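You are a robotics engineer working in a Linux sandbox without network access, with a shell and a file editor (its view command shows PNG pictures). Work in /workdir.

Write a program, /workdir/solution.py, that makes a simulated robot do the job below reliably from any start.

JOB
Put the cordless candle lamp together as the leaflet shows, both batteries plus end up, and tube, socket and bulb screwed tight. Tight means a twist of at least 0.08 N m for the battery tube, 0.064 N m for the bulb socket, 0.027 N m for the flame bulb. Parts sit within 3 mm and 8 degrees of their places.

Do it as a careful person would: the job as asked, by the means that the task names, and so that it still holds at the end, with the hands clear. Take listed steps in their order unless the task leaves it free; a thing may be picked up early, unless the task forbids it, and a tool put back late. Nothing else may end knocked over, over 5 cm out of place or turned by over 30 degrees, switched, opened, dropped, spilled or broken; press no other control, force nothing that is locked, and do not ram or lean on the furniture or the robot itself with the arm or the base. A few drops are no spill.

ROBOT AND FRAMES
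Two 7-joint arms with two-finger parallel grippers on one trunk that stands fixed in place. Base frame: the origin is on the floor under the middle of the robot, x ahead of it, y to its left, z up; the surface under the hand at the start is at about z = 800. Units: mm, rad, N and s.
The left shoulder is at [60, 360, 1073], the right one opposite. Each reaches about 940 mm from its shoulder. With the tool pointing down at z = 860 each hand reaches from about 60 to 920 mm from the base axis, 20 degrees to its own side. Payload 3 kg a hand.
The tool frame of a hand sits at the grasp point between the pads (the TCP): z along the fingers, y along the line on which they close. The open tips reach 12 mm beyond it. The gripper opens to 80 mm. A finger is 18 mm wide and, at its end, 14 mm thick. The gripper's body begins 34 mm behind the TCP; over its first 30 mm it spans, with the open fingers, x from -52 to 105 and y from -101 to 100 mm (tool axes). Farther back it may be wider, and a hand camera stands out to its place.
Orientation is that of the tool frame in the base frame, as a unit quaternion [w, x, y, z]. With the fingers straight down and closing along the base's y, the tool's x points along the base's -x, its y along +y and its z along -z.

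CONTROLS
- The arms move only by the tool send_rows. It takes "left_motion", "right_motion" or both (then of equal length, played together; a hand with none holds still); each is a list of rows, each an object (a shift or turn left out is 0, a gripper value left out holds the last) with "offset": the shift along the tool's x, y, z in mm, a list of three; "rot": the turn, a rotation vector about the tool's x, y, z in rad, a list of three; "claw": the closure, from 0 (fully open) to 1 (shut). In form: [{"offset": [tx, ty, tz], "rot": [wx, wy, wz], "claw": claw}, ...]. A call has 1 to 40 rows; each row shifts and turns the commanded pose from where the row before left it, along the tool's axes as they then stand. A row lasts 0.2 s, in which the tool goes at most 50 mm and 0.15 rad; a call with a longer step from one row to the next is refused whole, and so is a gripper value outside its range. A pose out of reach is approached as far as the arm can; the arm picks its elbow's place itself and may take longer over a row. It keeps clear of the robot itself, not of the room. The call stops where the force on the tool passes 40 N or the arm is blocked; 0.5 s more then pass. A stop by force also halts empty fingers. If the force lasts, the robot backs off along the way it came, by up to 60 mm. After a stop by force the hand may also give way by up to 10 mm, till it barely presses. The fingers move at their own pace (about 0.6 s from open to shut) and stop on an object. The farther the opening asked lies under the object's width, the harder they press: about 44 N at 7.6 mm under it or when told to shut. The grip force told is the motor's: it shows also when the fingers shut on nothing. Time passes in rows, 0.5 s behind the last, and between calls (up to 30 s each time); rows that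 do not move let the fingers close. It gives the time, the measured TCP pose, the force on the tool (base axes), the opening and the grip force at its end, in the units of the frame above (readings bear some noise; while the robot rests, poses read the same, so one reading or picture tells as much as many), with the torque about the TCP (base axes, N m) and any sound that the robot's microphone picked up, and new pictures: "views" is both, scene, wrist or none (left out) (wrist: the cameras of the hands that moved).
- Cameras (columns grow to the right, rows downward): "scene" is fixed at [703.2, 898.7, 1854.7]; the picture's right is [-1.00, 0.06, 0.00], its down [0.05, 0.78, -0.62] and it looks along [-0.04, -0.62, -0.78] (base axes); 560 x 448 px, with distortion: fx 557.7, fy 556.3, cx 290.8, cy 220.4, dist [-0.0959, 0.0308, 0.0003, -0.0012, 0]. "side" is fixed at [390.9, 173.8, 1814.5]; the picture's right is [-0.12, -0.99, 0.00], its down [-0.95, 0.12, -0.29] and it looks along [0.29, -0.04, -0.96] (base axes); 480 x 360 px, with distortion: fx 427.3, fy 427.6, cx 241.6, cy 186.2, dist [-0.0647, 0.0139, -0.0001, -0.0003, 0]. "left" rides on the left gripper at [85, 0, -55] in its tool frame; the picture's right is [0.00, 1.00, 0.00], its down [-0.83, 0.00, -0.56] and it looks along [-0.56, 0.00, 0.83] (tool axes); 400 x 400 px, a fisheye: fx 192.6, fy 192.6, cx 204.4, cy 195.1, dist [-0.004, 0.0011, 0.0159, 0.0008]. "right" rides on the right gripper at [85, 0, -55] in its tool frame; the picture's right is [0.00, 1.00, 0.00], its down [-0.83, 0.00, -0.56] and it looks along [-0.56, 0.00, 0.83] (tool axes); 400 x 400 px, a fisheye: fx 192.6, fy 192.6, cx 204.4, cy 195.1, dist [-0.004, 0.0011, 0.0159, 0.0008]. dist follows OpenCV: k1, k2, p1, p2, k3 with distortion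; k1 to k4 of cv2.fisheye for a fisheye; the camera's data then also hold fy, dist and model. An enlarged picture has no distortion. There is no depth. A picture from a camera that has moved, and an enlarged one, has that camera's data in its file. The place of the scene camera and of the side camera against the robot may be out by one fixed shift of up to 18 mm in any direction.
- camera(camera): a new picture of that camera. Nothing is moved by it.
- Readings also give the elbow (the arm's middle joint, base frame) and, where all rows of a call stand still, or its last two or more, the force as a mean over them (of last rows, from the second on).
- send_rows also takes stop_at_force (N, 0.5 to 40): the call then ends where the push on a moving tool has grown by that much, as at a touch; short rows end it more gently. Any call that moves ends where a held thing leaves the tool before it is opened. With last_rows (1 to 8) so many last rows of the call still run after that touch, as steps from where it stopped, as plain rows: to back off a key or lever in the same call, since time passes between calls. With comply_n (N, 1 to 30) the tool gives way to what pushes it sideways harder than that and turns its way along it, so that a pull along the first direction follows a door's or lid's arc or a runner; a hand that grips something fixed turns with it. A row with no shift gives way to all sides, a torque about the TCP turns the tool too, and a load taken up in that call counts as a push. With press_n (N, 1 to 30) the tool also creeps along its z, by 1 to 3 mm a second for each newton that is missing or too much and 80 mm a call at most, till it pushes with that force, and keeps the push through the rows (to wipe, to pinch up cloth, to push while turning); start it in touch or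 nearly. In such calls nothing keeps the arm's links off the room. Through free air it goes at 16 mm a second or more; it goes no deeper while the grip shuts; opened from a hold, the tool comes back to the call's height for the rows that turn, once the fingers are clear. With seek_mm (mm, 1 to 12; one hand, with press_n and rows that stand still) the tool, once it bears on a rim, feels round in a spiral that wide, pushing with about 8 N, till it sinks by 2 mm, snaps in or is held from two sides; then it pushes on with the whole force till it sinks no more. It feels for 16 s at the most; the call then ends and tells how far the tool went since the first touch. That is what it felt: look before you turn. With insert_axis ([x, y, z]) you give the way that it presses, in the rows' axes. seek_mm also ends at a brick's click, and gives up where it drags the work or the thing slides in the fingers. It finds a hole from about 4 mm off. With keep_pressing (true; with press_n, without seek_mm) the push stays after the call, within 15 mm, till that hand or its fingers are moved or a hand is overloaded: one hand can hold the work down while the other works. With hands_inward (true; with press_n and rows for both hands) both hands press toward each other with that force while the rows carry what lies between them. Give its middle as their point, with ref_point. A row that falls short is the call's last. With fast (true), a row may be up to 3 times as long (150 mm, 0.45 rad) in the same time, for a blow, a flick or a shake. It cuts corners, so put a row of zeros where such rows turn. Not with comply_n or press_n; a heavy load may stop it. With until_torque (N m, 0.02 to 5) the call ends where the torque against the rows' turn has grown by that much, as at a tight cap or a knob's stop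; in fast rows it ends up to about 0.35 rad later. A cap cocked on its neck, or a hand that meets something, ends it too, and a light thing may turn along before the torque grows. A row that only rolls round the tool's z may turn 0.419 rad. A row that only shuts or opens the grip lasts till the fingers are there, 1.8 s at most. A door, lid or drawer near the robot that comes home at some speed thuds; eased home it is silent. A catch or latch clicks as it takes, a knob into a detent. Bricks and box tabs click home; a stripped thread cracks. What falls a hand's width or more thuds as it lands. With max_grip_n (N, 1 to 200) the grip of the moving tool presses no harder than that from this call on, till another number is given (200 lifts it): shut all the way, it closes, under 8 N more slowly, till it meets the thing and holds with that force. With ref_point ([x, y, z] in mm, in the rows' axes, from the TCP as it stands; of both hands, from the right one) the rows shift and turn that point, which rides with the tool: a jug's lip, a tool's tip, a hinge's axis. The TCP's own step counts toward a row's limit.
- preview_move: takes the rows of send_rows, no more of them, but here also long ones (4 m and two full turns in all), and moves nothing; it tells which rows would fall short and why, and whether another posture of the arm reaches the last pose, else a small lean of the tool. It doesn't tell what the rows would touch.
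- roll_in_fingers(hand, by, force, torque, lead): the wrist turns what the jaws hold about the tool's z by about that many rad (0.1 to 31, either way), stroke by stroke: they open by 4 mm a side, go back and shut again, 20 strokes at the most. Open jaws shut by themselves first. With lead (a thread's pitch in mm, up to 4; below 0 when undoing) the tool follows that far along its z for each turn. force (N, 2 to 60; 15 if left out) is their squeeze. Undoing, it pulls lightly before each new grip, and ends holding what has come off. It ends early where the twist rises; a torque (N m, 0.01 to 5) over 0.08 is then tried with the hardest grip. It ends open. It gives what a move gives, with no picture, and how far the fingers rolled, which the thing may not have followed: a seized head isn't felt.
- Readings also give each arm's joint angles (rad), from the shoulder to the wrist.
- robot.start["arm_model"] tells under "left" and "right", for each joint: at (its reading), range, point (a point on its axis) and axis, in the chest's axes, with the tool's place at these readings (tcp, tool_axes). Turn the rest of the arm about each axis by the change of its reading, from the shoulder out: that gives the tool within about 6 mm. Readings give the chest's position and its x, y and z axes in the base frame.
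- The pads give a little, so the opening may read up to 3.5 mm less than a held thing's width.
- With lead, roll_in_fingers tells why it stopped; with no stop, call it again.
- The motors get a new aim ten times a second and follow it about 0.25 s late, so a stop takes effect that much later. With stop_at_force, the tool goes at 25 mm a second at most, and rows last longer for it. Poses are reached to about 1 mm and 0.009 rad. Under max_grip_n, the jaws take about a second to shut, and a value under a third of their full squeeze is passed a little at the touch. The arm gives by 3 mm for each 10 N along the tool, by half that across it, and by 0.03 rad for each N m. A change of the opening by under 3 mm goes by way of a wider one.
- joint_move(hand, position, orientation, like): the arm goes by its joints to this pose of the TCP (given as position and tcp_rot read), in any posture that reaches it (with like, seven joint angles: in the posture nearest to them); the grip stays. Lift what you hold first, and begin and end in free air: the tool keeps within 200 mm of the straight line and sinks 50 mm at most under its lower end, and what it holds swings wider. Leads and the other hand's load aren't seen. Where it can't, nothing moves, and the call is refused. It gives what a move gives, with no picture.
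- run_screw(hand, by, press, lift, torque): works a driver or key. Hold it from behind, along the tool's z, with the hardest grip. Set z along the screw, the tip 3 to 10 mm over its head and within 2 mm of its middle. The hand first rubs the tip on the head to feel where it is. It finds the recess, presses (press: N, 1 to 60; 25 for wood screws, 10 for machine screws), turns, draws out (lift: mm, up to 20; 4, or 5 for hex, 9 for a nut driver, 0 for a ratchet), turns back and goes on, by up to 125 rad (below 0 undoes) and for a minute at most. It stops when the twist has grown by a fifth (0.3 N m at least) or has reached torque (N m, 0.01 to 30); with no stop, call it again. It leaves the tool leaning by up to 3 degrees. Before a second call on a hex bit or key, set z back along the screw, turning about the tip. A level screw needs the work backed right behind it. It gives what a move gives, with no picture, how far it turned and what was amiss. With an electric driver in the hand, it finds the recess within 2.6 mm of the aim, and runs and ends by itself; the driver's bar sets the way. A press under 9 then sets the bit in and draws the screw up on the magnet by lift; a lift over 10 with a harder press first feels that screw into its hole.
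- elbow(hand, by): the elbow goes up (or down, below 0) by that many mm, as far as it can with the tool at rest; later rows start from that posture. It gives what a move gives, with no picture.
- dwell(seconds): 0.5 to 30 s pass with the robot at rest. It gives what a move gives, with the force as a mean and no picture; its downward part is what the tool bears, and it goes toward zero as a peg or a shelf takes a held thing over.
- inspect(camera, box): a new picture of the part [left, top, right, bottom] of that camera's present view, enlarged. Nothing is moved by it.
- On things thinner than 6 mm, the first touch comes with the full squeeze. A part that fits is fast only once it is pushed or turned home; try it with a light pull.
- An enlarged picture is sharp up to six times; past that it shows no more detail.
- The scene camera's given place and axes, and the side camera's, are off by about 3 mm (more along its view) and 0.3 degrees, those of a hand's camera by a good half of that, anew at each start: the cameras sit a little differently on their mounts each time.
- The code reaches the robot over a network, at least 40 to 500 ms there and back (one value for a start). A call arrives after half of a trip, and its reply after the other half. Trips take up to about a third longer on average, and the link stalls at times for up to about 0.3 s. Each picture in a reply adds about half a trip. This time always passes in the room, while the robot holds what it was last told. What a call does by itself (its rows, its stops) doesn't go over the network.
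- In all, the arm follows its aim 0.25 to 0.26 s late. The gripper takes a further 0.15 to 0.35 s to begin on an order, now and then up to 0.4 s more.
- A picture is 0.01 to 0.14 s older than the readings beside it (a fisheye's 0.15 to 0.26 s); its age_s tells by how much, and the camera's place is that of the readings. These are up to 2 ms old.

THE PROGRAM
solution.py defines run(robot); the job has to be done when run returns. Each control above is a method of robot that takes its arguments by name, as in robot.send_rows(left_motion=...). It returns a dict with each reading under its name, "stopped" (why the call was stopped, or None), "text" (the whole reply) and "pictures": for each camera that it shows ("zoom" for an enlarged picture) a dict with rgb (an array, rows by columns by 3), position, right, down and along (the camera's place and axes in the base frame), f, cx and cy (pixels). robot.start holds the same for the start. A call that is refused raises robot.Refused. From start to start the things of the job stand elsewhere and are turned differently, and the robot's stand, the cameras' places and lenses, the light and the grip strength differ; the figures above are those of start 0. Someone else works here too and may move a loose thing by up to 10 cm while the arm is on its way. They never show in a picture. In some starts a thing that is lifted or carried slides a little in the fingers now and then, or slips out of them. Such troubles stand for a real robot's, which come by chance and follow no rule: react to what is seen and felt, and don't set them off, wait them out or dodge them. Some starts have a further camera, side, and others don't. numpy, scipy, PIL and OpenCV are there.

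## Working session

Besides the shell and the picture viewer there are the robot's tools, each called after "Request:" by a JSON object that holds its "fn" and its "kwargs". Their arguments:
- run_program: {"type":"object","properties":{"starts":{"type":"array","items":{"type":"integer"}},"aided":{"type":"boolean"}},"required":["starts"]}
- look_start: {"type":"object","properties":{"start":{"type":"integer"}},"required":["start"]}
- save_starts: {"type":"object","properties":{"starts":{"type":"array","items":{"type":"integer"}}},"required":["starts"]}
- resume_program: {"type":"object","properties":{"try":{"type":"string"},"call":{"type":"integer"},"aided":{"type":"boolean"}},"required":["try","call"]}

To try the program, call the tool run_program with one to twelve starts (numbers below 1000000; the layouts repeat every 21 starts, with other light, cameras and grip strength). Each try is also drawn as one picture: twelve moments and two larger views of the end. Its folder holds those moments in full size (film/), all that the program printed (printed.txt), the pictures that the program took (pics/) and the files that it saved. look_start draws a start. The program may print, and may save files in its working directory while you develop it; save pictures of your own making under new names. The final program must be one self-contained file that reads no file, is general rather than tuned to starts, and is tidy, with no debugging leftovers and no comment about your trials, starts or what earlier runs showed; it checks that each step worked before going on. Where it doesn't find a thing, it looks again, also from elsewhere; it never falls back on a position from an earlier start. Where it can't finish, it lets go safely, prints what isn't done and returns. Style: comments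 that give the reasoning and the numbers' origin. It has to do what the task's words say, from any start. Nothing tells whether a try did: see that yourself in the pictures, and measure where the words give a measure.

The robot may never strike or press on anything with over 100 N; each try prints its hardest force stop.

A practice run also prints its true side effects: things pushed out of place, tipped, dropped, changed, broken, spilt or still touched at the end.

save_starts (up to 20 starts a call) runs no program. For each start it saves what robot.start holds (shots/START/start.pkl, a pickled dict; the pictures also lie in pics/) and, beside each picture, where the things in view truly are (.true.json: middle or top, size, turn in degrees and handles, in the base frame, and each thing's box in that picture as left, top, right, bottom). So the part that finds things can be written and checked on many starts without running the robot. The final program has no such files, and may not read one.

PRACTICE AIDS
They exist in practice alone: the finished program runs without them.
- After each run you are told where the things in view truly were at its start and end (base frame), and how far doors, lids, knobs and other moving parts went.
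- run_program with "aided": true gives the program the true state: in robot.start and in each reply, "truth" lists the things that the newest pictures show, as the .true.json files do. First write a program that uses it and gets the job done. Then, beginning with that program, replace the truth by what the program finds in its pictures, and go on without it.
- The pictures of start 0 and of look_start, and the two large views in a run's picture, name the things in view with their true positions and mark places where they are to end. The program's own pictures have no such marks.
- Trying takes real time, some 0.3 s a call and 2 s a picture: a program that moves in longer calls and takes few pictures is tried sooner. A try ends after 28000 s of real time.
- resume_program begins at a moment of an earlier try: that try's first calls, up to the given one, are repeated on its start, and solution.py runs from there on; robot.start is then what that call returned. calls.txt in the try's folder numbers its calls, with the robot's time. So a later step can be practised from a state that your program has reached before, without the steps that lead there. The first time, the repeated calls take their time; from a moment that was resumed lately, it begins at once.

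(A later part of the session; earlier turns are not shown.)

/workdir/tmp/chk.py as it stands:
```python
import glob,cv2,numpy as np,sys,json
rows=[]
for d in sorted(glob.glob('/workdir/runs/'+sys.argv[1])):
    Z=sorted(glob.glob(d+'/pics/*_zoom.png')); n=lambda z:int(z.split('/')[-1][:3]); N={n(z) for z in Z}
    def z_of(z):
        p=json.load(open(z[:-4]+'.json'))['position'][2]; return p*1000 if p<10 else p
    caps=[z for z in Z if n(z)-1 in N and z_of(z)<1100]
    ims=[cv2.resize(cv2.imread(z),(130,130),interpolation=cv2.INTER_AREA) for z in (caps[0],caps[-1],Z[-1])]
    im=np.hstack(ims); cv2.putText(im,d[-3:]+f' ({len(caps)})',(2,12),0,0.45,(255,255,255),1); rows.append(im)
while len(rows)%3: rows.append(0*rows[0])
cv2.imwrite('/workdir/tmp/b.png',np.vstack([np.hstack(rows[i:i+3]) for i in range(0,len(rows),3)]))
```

Request:
{"fn": "run_program", "kwargs": {"starts": [411,412,413,414,415,416,417,418,419,420]}}

```text
start 411: the program ran to its end; ended at 467 s after 240 calls; force stops 0; side effects: none; picture: runs/059_start411/film.png
truly, at the start (base frame, mm): weighted lamp foot middle [835.0, -158.0, 820.0], turned 31.0 degrees; battery middle [871.0, -306.0, 825.0], turned 73.0 degrees; battery middle [668.0, -86.0, 825.0], turned -111.0 degrees; candle sleeve middle [659.0, -172.0, 848.0], turned 111.0 degrees; holly ring middle [624.0, 236.0, 808.0], turned -113.0 degrees; battery tube middle [791.0, -318.0, 860.0], turned 143.0 degrees; bulb socket middle [625.0, -80.0, 811.0], turned -124.0 degrees; flame bulb middle [828.0, -386.0, 829.0], turned -48.0 degrees; leaflet middle [827.0, 142.0, 933.0], turned -90.0 degrees; drilled parts block middle [680.0, -350.0, 810.0], turned -90.0 degrees
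truly, at the end (base frame, mm): weighted lamp foot middle [623.0, 76.0, 820.0], turned 44.0 degrees; battery middle [623.0, 76.0, 923.0], turned 149.0 degrees; battery middle [623.0, 76.0, 873.0], turned -55.0 degrees; candle sleeve middle [622.0, 77.0, 892.0], turned 134.0 degrees; holly ring middle [623.0, 76.0, 852.0], turned -115.0 degrees; battery tube middle [623.0, 76.0, 890.0], turned -173.0 degrees; bulb socket middle [623.0, 76.0, 954.0], turned -123.0 degrees; flame bulb middle [623.0, 76.0, 984.0], turned 14.0 degrees; drilled parts block middle [680.0, -350.0, 810.0], turned -90.0 degrees; tissue box middle [729.0, 552.0, 836.0], turned -72.0 degrees
truly, parts that move: top wrapping sideboard drawer slides from 0 (shut) to 308 (open) mm: 0 at the start, 0 to 0 on the way, 0 at the end; middle wrapping sideboard drawer slides from 0 (shut) to 308 (open) mm: 0 at the start, 0 to 0 on the way, 0 at the end; right wrapping sideboard door turns from 0 (shut) to 108 (open) degrees: 0 at the start, 0 to 0 on the way, 0 at the end
The lamp is together.

start 412: the program ran to its end; ended at 516 s after 238 calls; force stops 0; side effects: none; picture: runs/059_start412/film.png
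truly, at the start (base frame, mm): weighted lamp foot middle [645.0, 251.0, 820.0], turned 180.0 degrees; battery middle [584.0, -101.0, 825.0], turned 178.0 degrees; battery middle [611.0, -183.0, 825.0], turned 96.0 degrees; candle sleeve middle [828.0, -231.0, 848.0], turned 73.0 degrees; holly ring middle [596.0, -12.0, 808.0], turned 45.0 degrees; battery tube middle [847.0, -111.0, 860.0], turned -126.0 degrees; bulb socket middle [726.0, 55.0, 811.0], turned -13.0 degrees; flame bulb middle [765.0, 2.0, 829.0], turned 157.0 degrees; drilled parts block middle [680.0, -200.0, 810.0], turned -90.0 degrees; leaflet middle [821.0, 299.0, 933.0], turned -90.0 degrees
truly, at the end (base frame, mm): weighted lamp foot middle [649.0, 252.0, 820.0], turned 176.0 degrees; battery middle [649.0, 252.0, 873.0], turned -159.0 degrees; battery middle [650.0, 252.0, 923.0], turned -178.0 degrees; candle sleeve middle [649.0, 252.0, 892.0], turned 162.0 degrees; holly ring middle [650.0, 253.0, 852.0], turned 73.0 degrees; battery tube middle [649.0, 252.0, 890.0], turned -81.0 degrees; bulb socket middle [649.0, 252.0, 954.0], turned 5.0 degrees; flame bulb middle [649.0, 252.0, 984.0], turned 52.0 degrees
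truly, parts that move: top wrapping sideboard drawer slides from 0 (shut) to 308 (open) mm: 0 at the start, 0 to 0 on the way, 0 at the end; right wrapping sideboard door turns from 0 (shut) to 108 (open) degrees: 0 at the start, 0 to 0 on the way, 0 at the end
The lamp is together.

start 413: the program ran to its end; ended at 519 s after 247 calls; force stops 0; side effects: none; picture: runs/059_start413/film.png
truly, at the start (base frame, mm): weighted lamp foot middle [632.0, -52.0, 820.0], turned 160.0 degrees; battery middle [728.0, -1.0, 825.0], turned 158.0 degrees; battery middle [564.0, -235.0, 825.0], turned -168.0 degrees; candle sleeve middle [862.0, -145.0, 848.0], turned -100.0 degrees; holly ring middle [610.0, 115.0, 808.0], turned -120.0 degrees; battery tube middle [593.0, -293.0, 860.0], turned -145.0 degrees; bulb socket middle [644.0, 277.0, 811.0], turned 166.0 degrees; flame bulb middle [735.0, -115.0, 829.0], turned 40.0 degrees; drilled parts block middle [680.0, -300.0, 810.0], turned -90.0 degrees; leaflet middle [785.0, 237.0, 933.0], turned -91.0 degrees
truly, at the end (base frame, mm): weighted lamp foot middle [625.0, -10.0, 820.0], turned 156.0 degrees; battery middle [625.0, -10.0, 923.0], turned -30.0 degrees; battery middle [625.0, -10.0, 873.0], turned -166.0 degrees; candle sleeve middle [625.0, -10.0, 892.0], turned -50.0 degrees; holly ring middle [625.0, -10.0, 852.0], turned -83.0 degrees; battery tube middle [625.0, -10.0, 890.0], turned -118.0 degrees; bulb socket middle [625.0, -10.0, 954.0], turned 76.0 degrees; flame bulb middle [625.0, -10.0, 984.0], turned 69.0 degrees; drilled parts block middle [680.0, -300.0, 810.0], turned -90.0 degrees; tissue box middle [729.0, 601.0, 836.0], turned -72.0 degrees
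truly, parts that move: top wrapping sideboard drawer slides from 0 (shut) to 308 (open) mm: 0 at the start, 0 to 0 on the way, 0 at the end; right wrapping sideboard door turns from 0 (shut) to 108 (open) degrees: 0 at the start, 0 to 0 on the way, 0 at the end; middle wrapping sideboard drawer slides from 0 (shut) to 308 (open) mm: 0 at the start, 0 to 0 on the way, 0 at the end
The lamp is together.

start 414: the program ran to its end; ended at 543 s after 252 calls; force stops 0; side effects: none; picture: runs/059_start414/film.png
truly, at the start (base frame, mm): weighted lamp foot middle [625.0, -90.0, 820.0], turned -174.0 degrees; battery middle [801.0, -314.0, 825.0], turned 17.0 degrees; battery middle [716.0, -61.0, 825.0], turned -36.0 degrees; candle sleeve middle [752.0, -337.0, 848.0], turned -174.0 degrees; holly ring middle [594.0, 164.0, 808.0], turned -160.0 degrees; battery tube middle [743.0, -198.0, 860.0], turned 55.0 degrees; bulb socket middle [668.0, 27.0, 811.0], turned -65.0 degrees; flame bulb middle [816.0, -457.0, 829.0], turned -58.0 degrees; leaflet middle [829.0, 180.0, 933.0], turned -90.0 degrees; drilled parts block middle [680.0, -350.0, 810.0], turned -90.0 degrees
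truly, at the end (base frame, mm): weighted lamp foot middle [627.0, -88.0, 820.0], turned -175.0 degrees; battery middle [627.0, -88.0, 923.0], turned 32.0 degrees; battery middle [627.0, -88.0, 873.0], turned -22.0 degrees; candle sleeve middle [627.0, -88.0, 892.0], turned -168.0 degrees; holly ring middle [628.0, -89.0, 852.0], turned 168.0 degrees; battery tube middle [627.0, -88.0, 890.0], turned 67.0 degrees; bulb socket middle [627.0, -88.0, 954.0], turned -29.0 degrees; flame bulb middle [627.0, -88.0, 984.0], turned -38.0 degrees; drilled parts block middle [680.0, -350.0, 810.0], turned -90.0 degrees; tissue box middle [729.0, 551.0, 836.0], turned -72.0 degrees
truly, parts that move: top wrapping sideboard drawer slides from 0 (shut) to 308 (open) mm: 0 at the start, 0 to 0 on the way, 0 at the end; middle wrapping sideboard drawer slides from 0 (shut) to 308 (open) mm: 0 at the start, 0 to 0 on the way, 0 at the end
Step 5, attempt 1: the candle sleeve left the fingers.
The lamp is together.

start 415: the program ran to its end; ended at 552 s after 245 calls; force stops 0; side effects: none; picture: runs/059_start415/film.png
truly, at the start (base frame, mm): weighted lamp foot middle [608.0, 233.0, 820.0], turned 85.0 degrees; battery middle [632.0, -37.0, 825.0], turned -114.0 degrees; battery middle [830.0, -215.0, 825.0], turned 172.0 degrees; candle sleeve middle [809.0, -154.0, 848.0], turned -84.0 degrees; holly ring middle [614.0, 374.0, 808.0], turned 92.0 degrees; battery tube middle [602.0, -186.0, 860.0], turned -50.0 degrees; bulb socket middle [625.0, 28.0, 811.0], turned -50.0 degrees; flame bulb middle [567.0, -98.0, 829.0], turned 85.0 degrees; drilled parts block middle [680.0, -200.0, 810.0], turned -90.0 degrees; leaflet middle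 [785.0, 258.0, 933.0], turned -91.0 degrees
truly, at the end (base frame, mm): weighted lamp foot middle [624.0, 135.0, 820.0], turned 86.0 degrees; battery middle [624.0, 135.0, 873.0], turned -115.0 degrees; battery middle [624.0, 135.0, 923.0], turned -80.0 degrees; candle sleeve middle [624.0, 134.0, 892.0], turned -69.0 degrees; holly ring middle [624.0, 134.0, 852.0], turned 37.0 degrees; battery tube middle [624.0, 135.0, 890.0], turned -37.0 degrees; bulb socket middle [624.0, 135.0, 954.0], turned -26.0 degrees; flame bulb middle [624.0, 135.0, 984.0], turned 84.0 degrees
truly, parts that move: top wrapping sideboard drawer slides from 0 (shut) to 308 (open) mm: 0 at the start, 0 to 0 on the way, 0 at the end; right wrapping sideboard door turns from 0 (shut) to 108 (open) degrees: 0 at the start, 0 to 0 on the way, 0 at the end; middle wrapping sideboard drawer slides from 0 (shut) to 308 (open) mm: 0 at the start, 0 to 0 on the way, 0 at the end
The lamp is together.

start 416: the program ran to its end; ended at 553 s after 241 calls; force stops 0; side effects: none; picture: runs/059_start416/film.png
truly, at the start (base frame, mm): weighted lamp foot middle [747.0, -35.0, 820.0], turned -28.0 degrees; battery middle [895.0, -56.0, 825.0], turned -39.0 degrees; battery middle [777.0, -218.0, 825.0], turned -74.0 degrees; candle sleeve middle [590.0, -208.0, 848.0], turned 5.0 degrees; holly ring middle [621.0, -69.0, 808.0], turned 23.0 degrees; battery tube middle [609.0, 105.0, 860.0], turned 60.0 degrees; bulb socket middle [686.0, 236.0, 811.0], turned 153.0 degrees; flame bulb middle [795.0, -258.0, 829.0], turned 160.0 degrees; drilled parts block middle [680.0, -250.0, 810.0], turned -90.0 degrees; leaflet middle [834.0, 265.0, 933.0], turned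 -90.0 degrees
truly, at the end (base frame, mm): weighted lamp foot middle [639.0, 23.0, 820.0], turned -42.0 degrees; battery middle [639.0, 24.0, 923.0], turned -24.0 degrees; battery middle [639.0, 23.0, 873.0], turned -105.0 degrees; candle sleeve middle [639.0, 23.0, 892.0], turned 14.0 degrees; holly ring middle [639.0, 23.0, 852.0], turned 20.0 degrees; battery tube middle [639.0, 23.0, 890.0], turned 41.0 degrees; bulb socket middle [639.0, 23.0, 954.0], turned 76.0 degrees; flame bulb middle [639.0, 23.0, 984.0], turned 176.0 degrees
truly, parts that move: top wrapping sideboard drawer slides from 0 (shut) to 308 (open) mm: 0 at the start, 0 to 0 on the way, 0 at the end; right wrapping sideboard door turns from 0 (shut) to 108 (open) degrees: 0 at the start, 0 to 0 on the way, 0 at the end; middle wrapping sideboard drawer slides from 0 (shut) to 308 (open) mm: 0 at the start, 0 to 0 on the way, 0 at the end
The lamp is together.

start 417: the program ran to its end; ended at 511 s after 245 calls; force stops 0; side effects: none; picture: runs/059_start417/film.png
truly, at the start (base frame, mm): weighted lamp foot middle [617.0, -105.0, 820.0], turned 34.0 degrees; battery middle [809.0, -402.0, 825.0], turned -114.0 degrees; battery middle [575.0, -310.0, 825.0], turned 150.0 degrees; candle sleeve middle [675.0, 4.0, 848.0], turned -47.0 degrees; holly ring middle [869.0, -97.0, 808.0], turned 103.0 degrees; battery tube middle [773.0, -95.0, 860.0], turned 73.0 degrees; bulb socket middle [668.0, 75.0, 811.0], turned -28.0 degrees; flame bulb middle [739.0, -41.0, 829.0], turned 89.0 degrees; leaflet middle [831.0, 215.0, 933.0], turned -92.0 degrees; drilled parts block middle [680.0, -300.0, 810.0], turned -90.0 degrees; top wrapping sideboard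 drawer middle [674.0, 250.0, 630.0], slid to 0.0 (shut 0.0, open 308.0)
truly, at the end (base frame, mm): weighted lamp foot middle [613.0, -42.0, 820.0], turned 24.0 degrees; battery middle [614.0, -42.0, 923.0], turned -103.0 degrees; battery middle [613.0, -42.0, 873.0], turned 145.0 degrees; candle sleeve middle [613.0, -42.0, 892.0], turned -142.0 degrees; holly ring middle [613.0, -43.0, 852.0], turned 86.0 degrees; battery tube middle [613.0, -42.0, 890.0], turned 66.0 degrees; bulb socket middle [613.0, -42.0, 954.0], turned 6.0 degrees; flame bulb middle [613.0, -42.0, 984.0], turned -43.0 degrees; drilled parts block middle [680.0, -300.0, 810.0], turned -90.0 degrees; tissue box middle [729.0, 601.0, 836.0], turned -72.0 degrees
truly, parts that move: top wrapping sideboard drawer slides from 0 (shut) to 308 (open) mm: 0 at the start, 0 to 0 on the way, 0 at the end; right wrapping sideboard door turns from 0 (shut) to 108 (open) degrees: 0 at the start, 0 to 0 on the way, 0 at the end
The lamp is together.

start 418: the program ran to its end; ended at 498 s after 260 calls; force stops 0; side effects: none; picture: runs/059_start418/film.png
truly, at the start (base frame, mm): weighted lamp foot middle [835.0, -227.0, 820.0], turned -74.0 degrees; battery middle [794.0, -75.0, 825.0], turned 39.0 degrees; battery middle [777.0, -9.0, 825.0], turned 3.0 degrees; candle sleeve middle [789.0, -131.0, 848.0], turned -124.0 degrees; holly ring middle [708.0, -19.0, 808.0], turned -80.0 degrees; battery tube middle [616.0, -171.0, 860.0], turned -101.0 degrees; bulb socket middle [606.0, 91.0, 811.0], turned 88.0 degrees; flame bulb middle [829.0, -346.0, 829.0], turned -124.0 degrees; leaflet middle [774.0, 249.0, 933.0], turned -93.0 degrees; drilled parts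 block middle [680.0, -250.0, 810.0], turned -90.0 degrees; top wrapping sideboard drawer middle [674.0, 300.0, 630.0], slid to 0.0 (shut 0.0, open 308.0)
truly, at the end (base frame, mm): weighted lamp foot middle [790.0, -249.0, 820.0], turned -45.0 degrees; battery middle [791.0, -249.0, 873.0], turned -44.0 degrees; battery middle [790.0, -248.0, 923.0], turned -68.0 degrees; candle sleeve middle [790.0, -248.0, 892.0], turned -160.0 degrees; holly ring middle [790.0, -249.0, 852.0], turned -151.0 degrees; battery tube middle [790.0, -249.0, 890.0], turned -139.0 degrees; bulb socket middle [790.0, -249.0, 954.0], turned 83.0 degrees; flame bulb middle [790.0, -249.0, 984.0], turned -64.0 degrees
truly, parts that move: top wrapping sideboard drawer slides from 0 (shut) to 308 (open) mm: 0 at the start, 0 to 0 on the way, 0 at the end; right wrapping sideboard door turns from 0 (shut) to 108 (open) degrees: 0 at the start, 0 to 0 on the way, 0 at the end
Step 2, attempt 1: the foot is not where it was.
The lamp is together.

start 419: the program ran to its end; ended at 417 s after 220 calls; force stops 0; side effects: none; picture: runs/059_start419/film.png
truly, at the start (base frame, mm): weighted lamp foot middle [722.0, -141.0, 820.0], turned -90.0 degrees; battery middle [682.0, 54.0, 825.0], turned -143.0 degrees; battery middle [707.0, -47.0, 825.0], turned 166.0 degrees; candle sleeve middle [850.0, -265.0, 848.0], turned 150.0 degrees; holly ring middle [679.0, 158.0, 808.0], turned 72.0 degrees; battery tube middle [806.0, -345.0, 860.0], turned 58.0 degrees; bulb socket middle [603.0, 83.0, 811.0], turned -110.0 degrees; flame bulb middle [636.0, -153.0, 829.0], turned -12.0 degrees; leaflet middle [839.0, 170.0, 933.0], turned -90.0 degrees;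 drilled parts block middle [680.0, -350.0, 810.0], turned -90.0 degrees
truly, at the end (base frame, mm): weighted lamp foot middle [725.0, -140.0, 820.0], turned -90.0 degrees; battery middle [725.0, -140.0, 923.0], turned -109.0 degrees; battery middle [725.0, -140.0, 873.0], turned -172.0 degrees; candle sleeve middle [725.0, -139.0, 892.0], turned -149.0 degrees; holly ring middle [725.0, -140.0, 852.0], turned 100.0 degrees; battery tube middle [725.0, -140.0, 890.0], turned 74.0 degrees; bulb socket middle [725.0, -140.0, 954.0], turned -132.0 degrees; flame bulb middle [725.0, -140.0, 984.0], turned 57.0 degrees; drilled parts block middle [680.0, -350.0, 810.0], turned -90.0 degrees; tissue box middle [729.0, 552.0, 836.0], turned -72.0 degrees
truly, parts that move: top wrapping sideboard drawer slides from 0 (shut) to 308 (open) mm: 0 at the start, 0 to 0 on the way, 0 at the end; middle wrapping sideboard drawer slides from 0 (shut) to 308 (open) mm: 0 at the start, 0 to 0 on the way, 0 at the end; right wrapping sideboard door turns from 0 (shut) to 108 (open) degrees: 0 at the start, 0 to 0 on the way, 0 at the end
The lamp is together.

start 420: the program ran to its end; ended at 531 s after 235 calls; force stops 0; side effects: none; picture: runs/059_start420/film.png
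truly, at the start (base frame, mm): weighted lamp foot middle [712.0, 8.0, 820.0], turned -61.0 degrees; battery middle [801.0, -183.0, 825.0], turned -78.0 degrees; battery middle [627.0, 112.0, 825.0], turned 124.0 degrees; candle sleeve middle [652.0, -123.0, 848.0], turned -138.0 degrees; holly ring middle [730.0, 353.0, 808.0], turned 167.0 degrees; battery tube middle [871.0, -23.0, 860.0], turned 111.0 degrees; bulb socket middle [633.0, 164.0, 811.0], turned 15.0 degrees; flame bulb middle [844.0, -326.0, 829.0], turned 154.0 degrees; drilled parts block middle [730.0, -250.0, 810.0], turned -90.0 degrees
truly, at the end (base frame, mm): weighted lamp foot middle [715.0, 11.0, 820.0], turned -68.0 degrees; battery middle [715.0, 11.0, 923.0], turned -8.0 degrees; battery middle [715.0, 12.0, 873.0], turned 108.0 degrees; candle sleeve middle [714.0, 11.0, 892.0], turned -131.0 degrees; holly ring middle [714.0, 11.0, 852.0], turned 125.0 degrees; battery tube middle [715.0, 11.0, 890.0], turned 20.0 degrees; bulb socket middle [715.0, 11.0, 954.0], turned -4.0 degrees; flame bulb middle [715.0, 11.0, 984.0], turned 176.0 degrees
truly, parts that move: top wrapping sideboard drawer slides from 0 (shut) to 308 (open) mm: 0 at the start, 0 to 0 on the way, 0 at the end; middle wrapping sideboard drawer slides from 0 (shut) to 308 (open) mm: 0 at the start, 0 to 0 on the way, 0 at the end
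The lamp is together.
```

```bash
cd /workdir && python3 tmp/chk.py '05[89]_*' && cmp solution.py tmp/final_v7.py && cmp solution.py runs/059_start420/solution.py && echo same; grep -n "open(\|pickle\|truth\|import " solution.py | grep -v "arm.open\|def open"; grep -n -i "trial\b\|start [0-9]\|earlier run\|debug\|TODO" solution.py
```

```text
same
7:import itertools
8:from contextlib import suppress
9:from dataclasses import dataclass, replace
10:from functools import cache, cached_property
12:import cv2
13:import numpy as np
14:from scipy.spatial.transform import Rotation
483:        trial = moved(values if swing else np.append(values, 0.0))
484:        points, along = edges_of(trial, view, others)
486:        swinging = [np.cross(normal, points - trial.at(height)) / lever] if swing else []
721:            scores = [backing(trial, views) for trial in trials]
```

View /workdir/tmp/b.png

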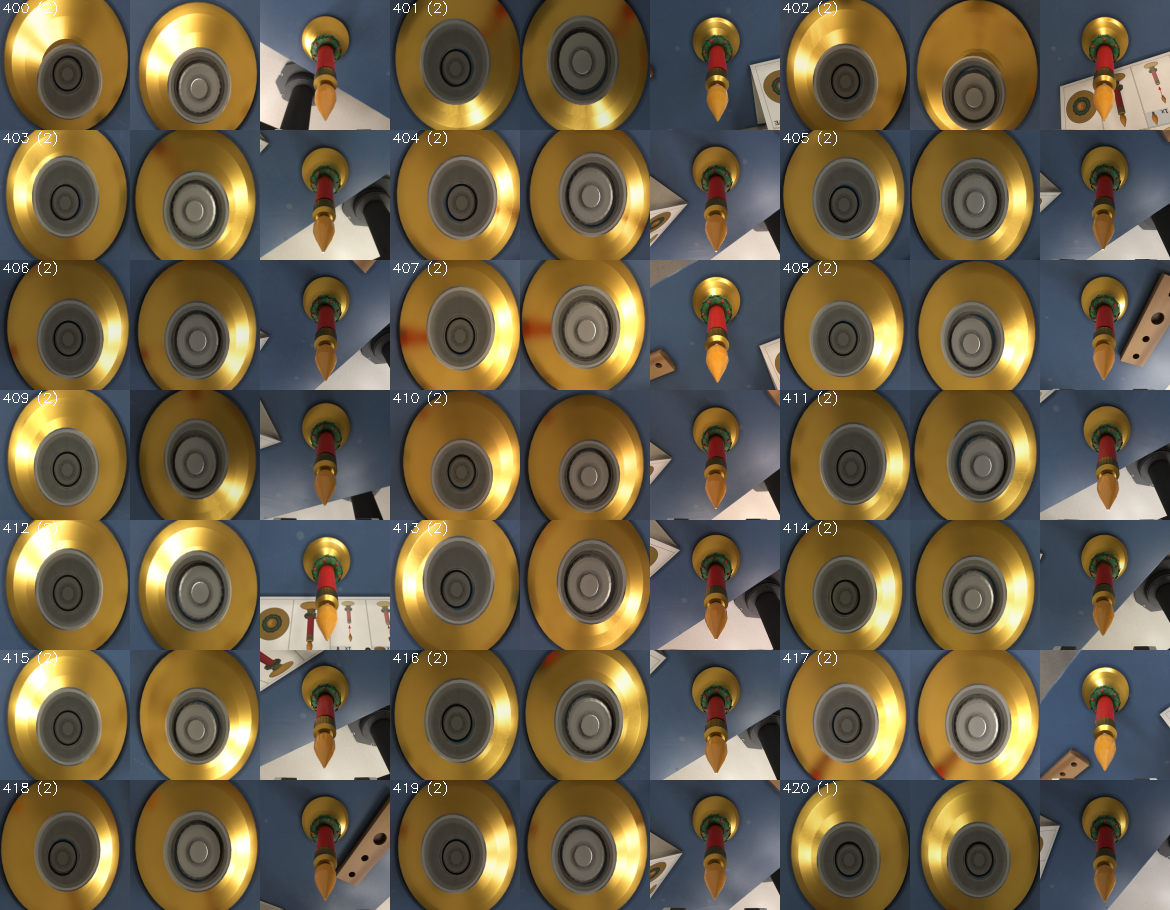

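```bash
cd /workdir && ls runs/059_start420/pics/*.png | sed 's/.*\///' | tr '\n' ' '; python3 - <<'E'
import glob,cv2,numpy as np
Z=sorted(glob.glob('/workdir/runs/059_start420/pics/*_zoom.png'))[8:]
ims=[]
for z in Z:
    im=cv2.resize(cv2.imread(z),(140,140),interpolation=cv2.INTER_AREA); cv2.putText(im,z.split('/')[-1][:3],(2,12),0,0.45,(255,255,255),1); ims.append(im)
while len(ims)%8: ims.append(0*ims[0])
cv2.imwrite('/workdir/tmp/a.png',np.vstack([np.hstack(ims[i:i+8]) for i in range(0,len(ims),8)]))
E
```

```text
000_left.png 000_right.png 000_scene.png 000_side.png 004_right.png 006_zoom.png 007_zoom.png 009_right.png 011_zoom.png 012_zoom.png 018_left.png 020_zoom.png 021_zoom.png 023_left.png 025_zoom.png 026_zoom.png 031_right.png 034_zoom.png 042_zoom.png 053_zoom.png 086_zoom.png 092_left.png 095_zoom.png 102_zoom.png 112_zoom.png 113_zoom.png 118_right.png 120_zoom.png 127_zoom.png 137_zoom.png 139_zoom.png 143_left.png 146_zoom.png 153_zoom.png 163_zoom.png 165_left.png 167_zoom.png 174_zoom.png 184_zoom.png 188_right.png 191_zoom.png 197_zoom.png 231_zoom.png 233_right.png 235_zoom.png 242_zoom.png 273_zoom.png 
```

View /workdir/tmp/a.png

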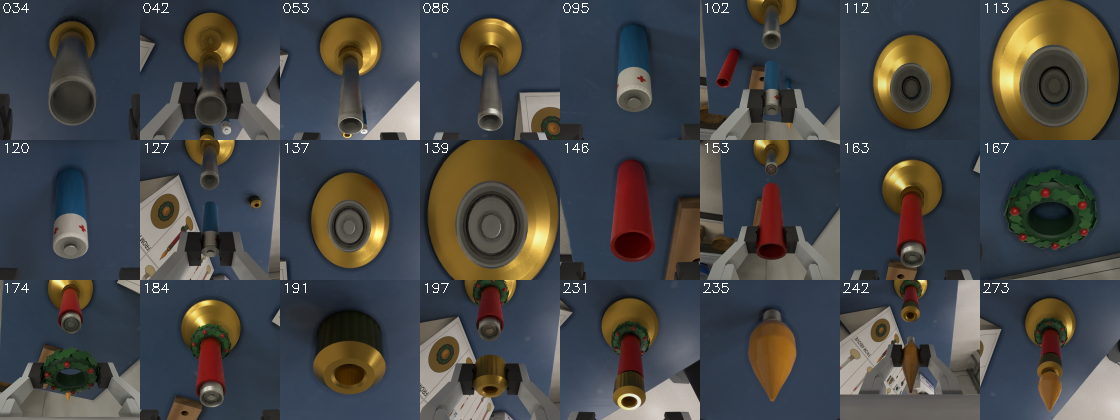

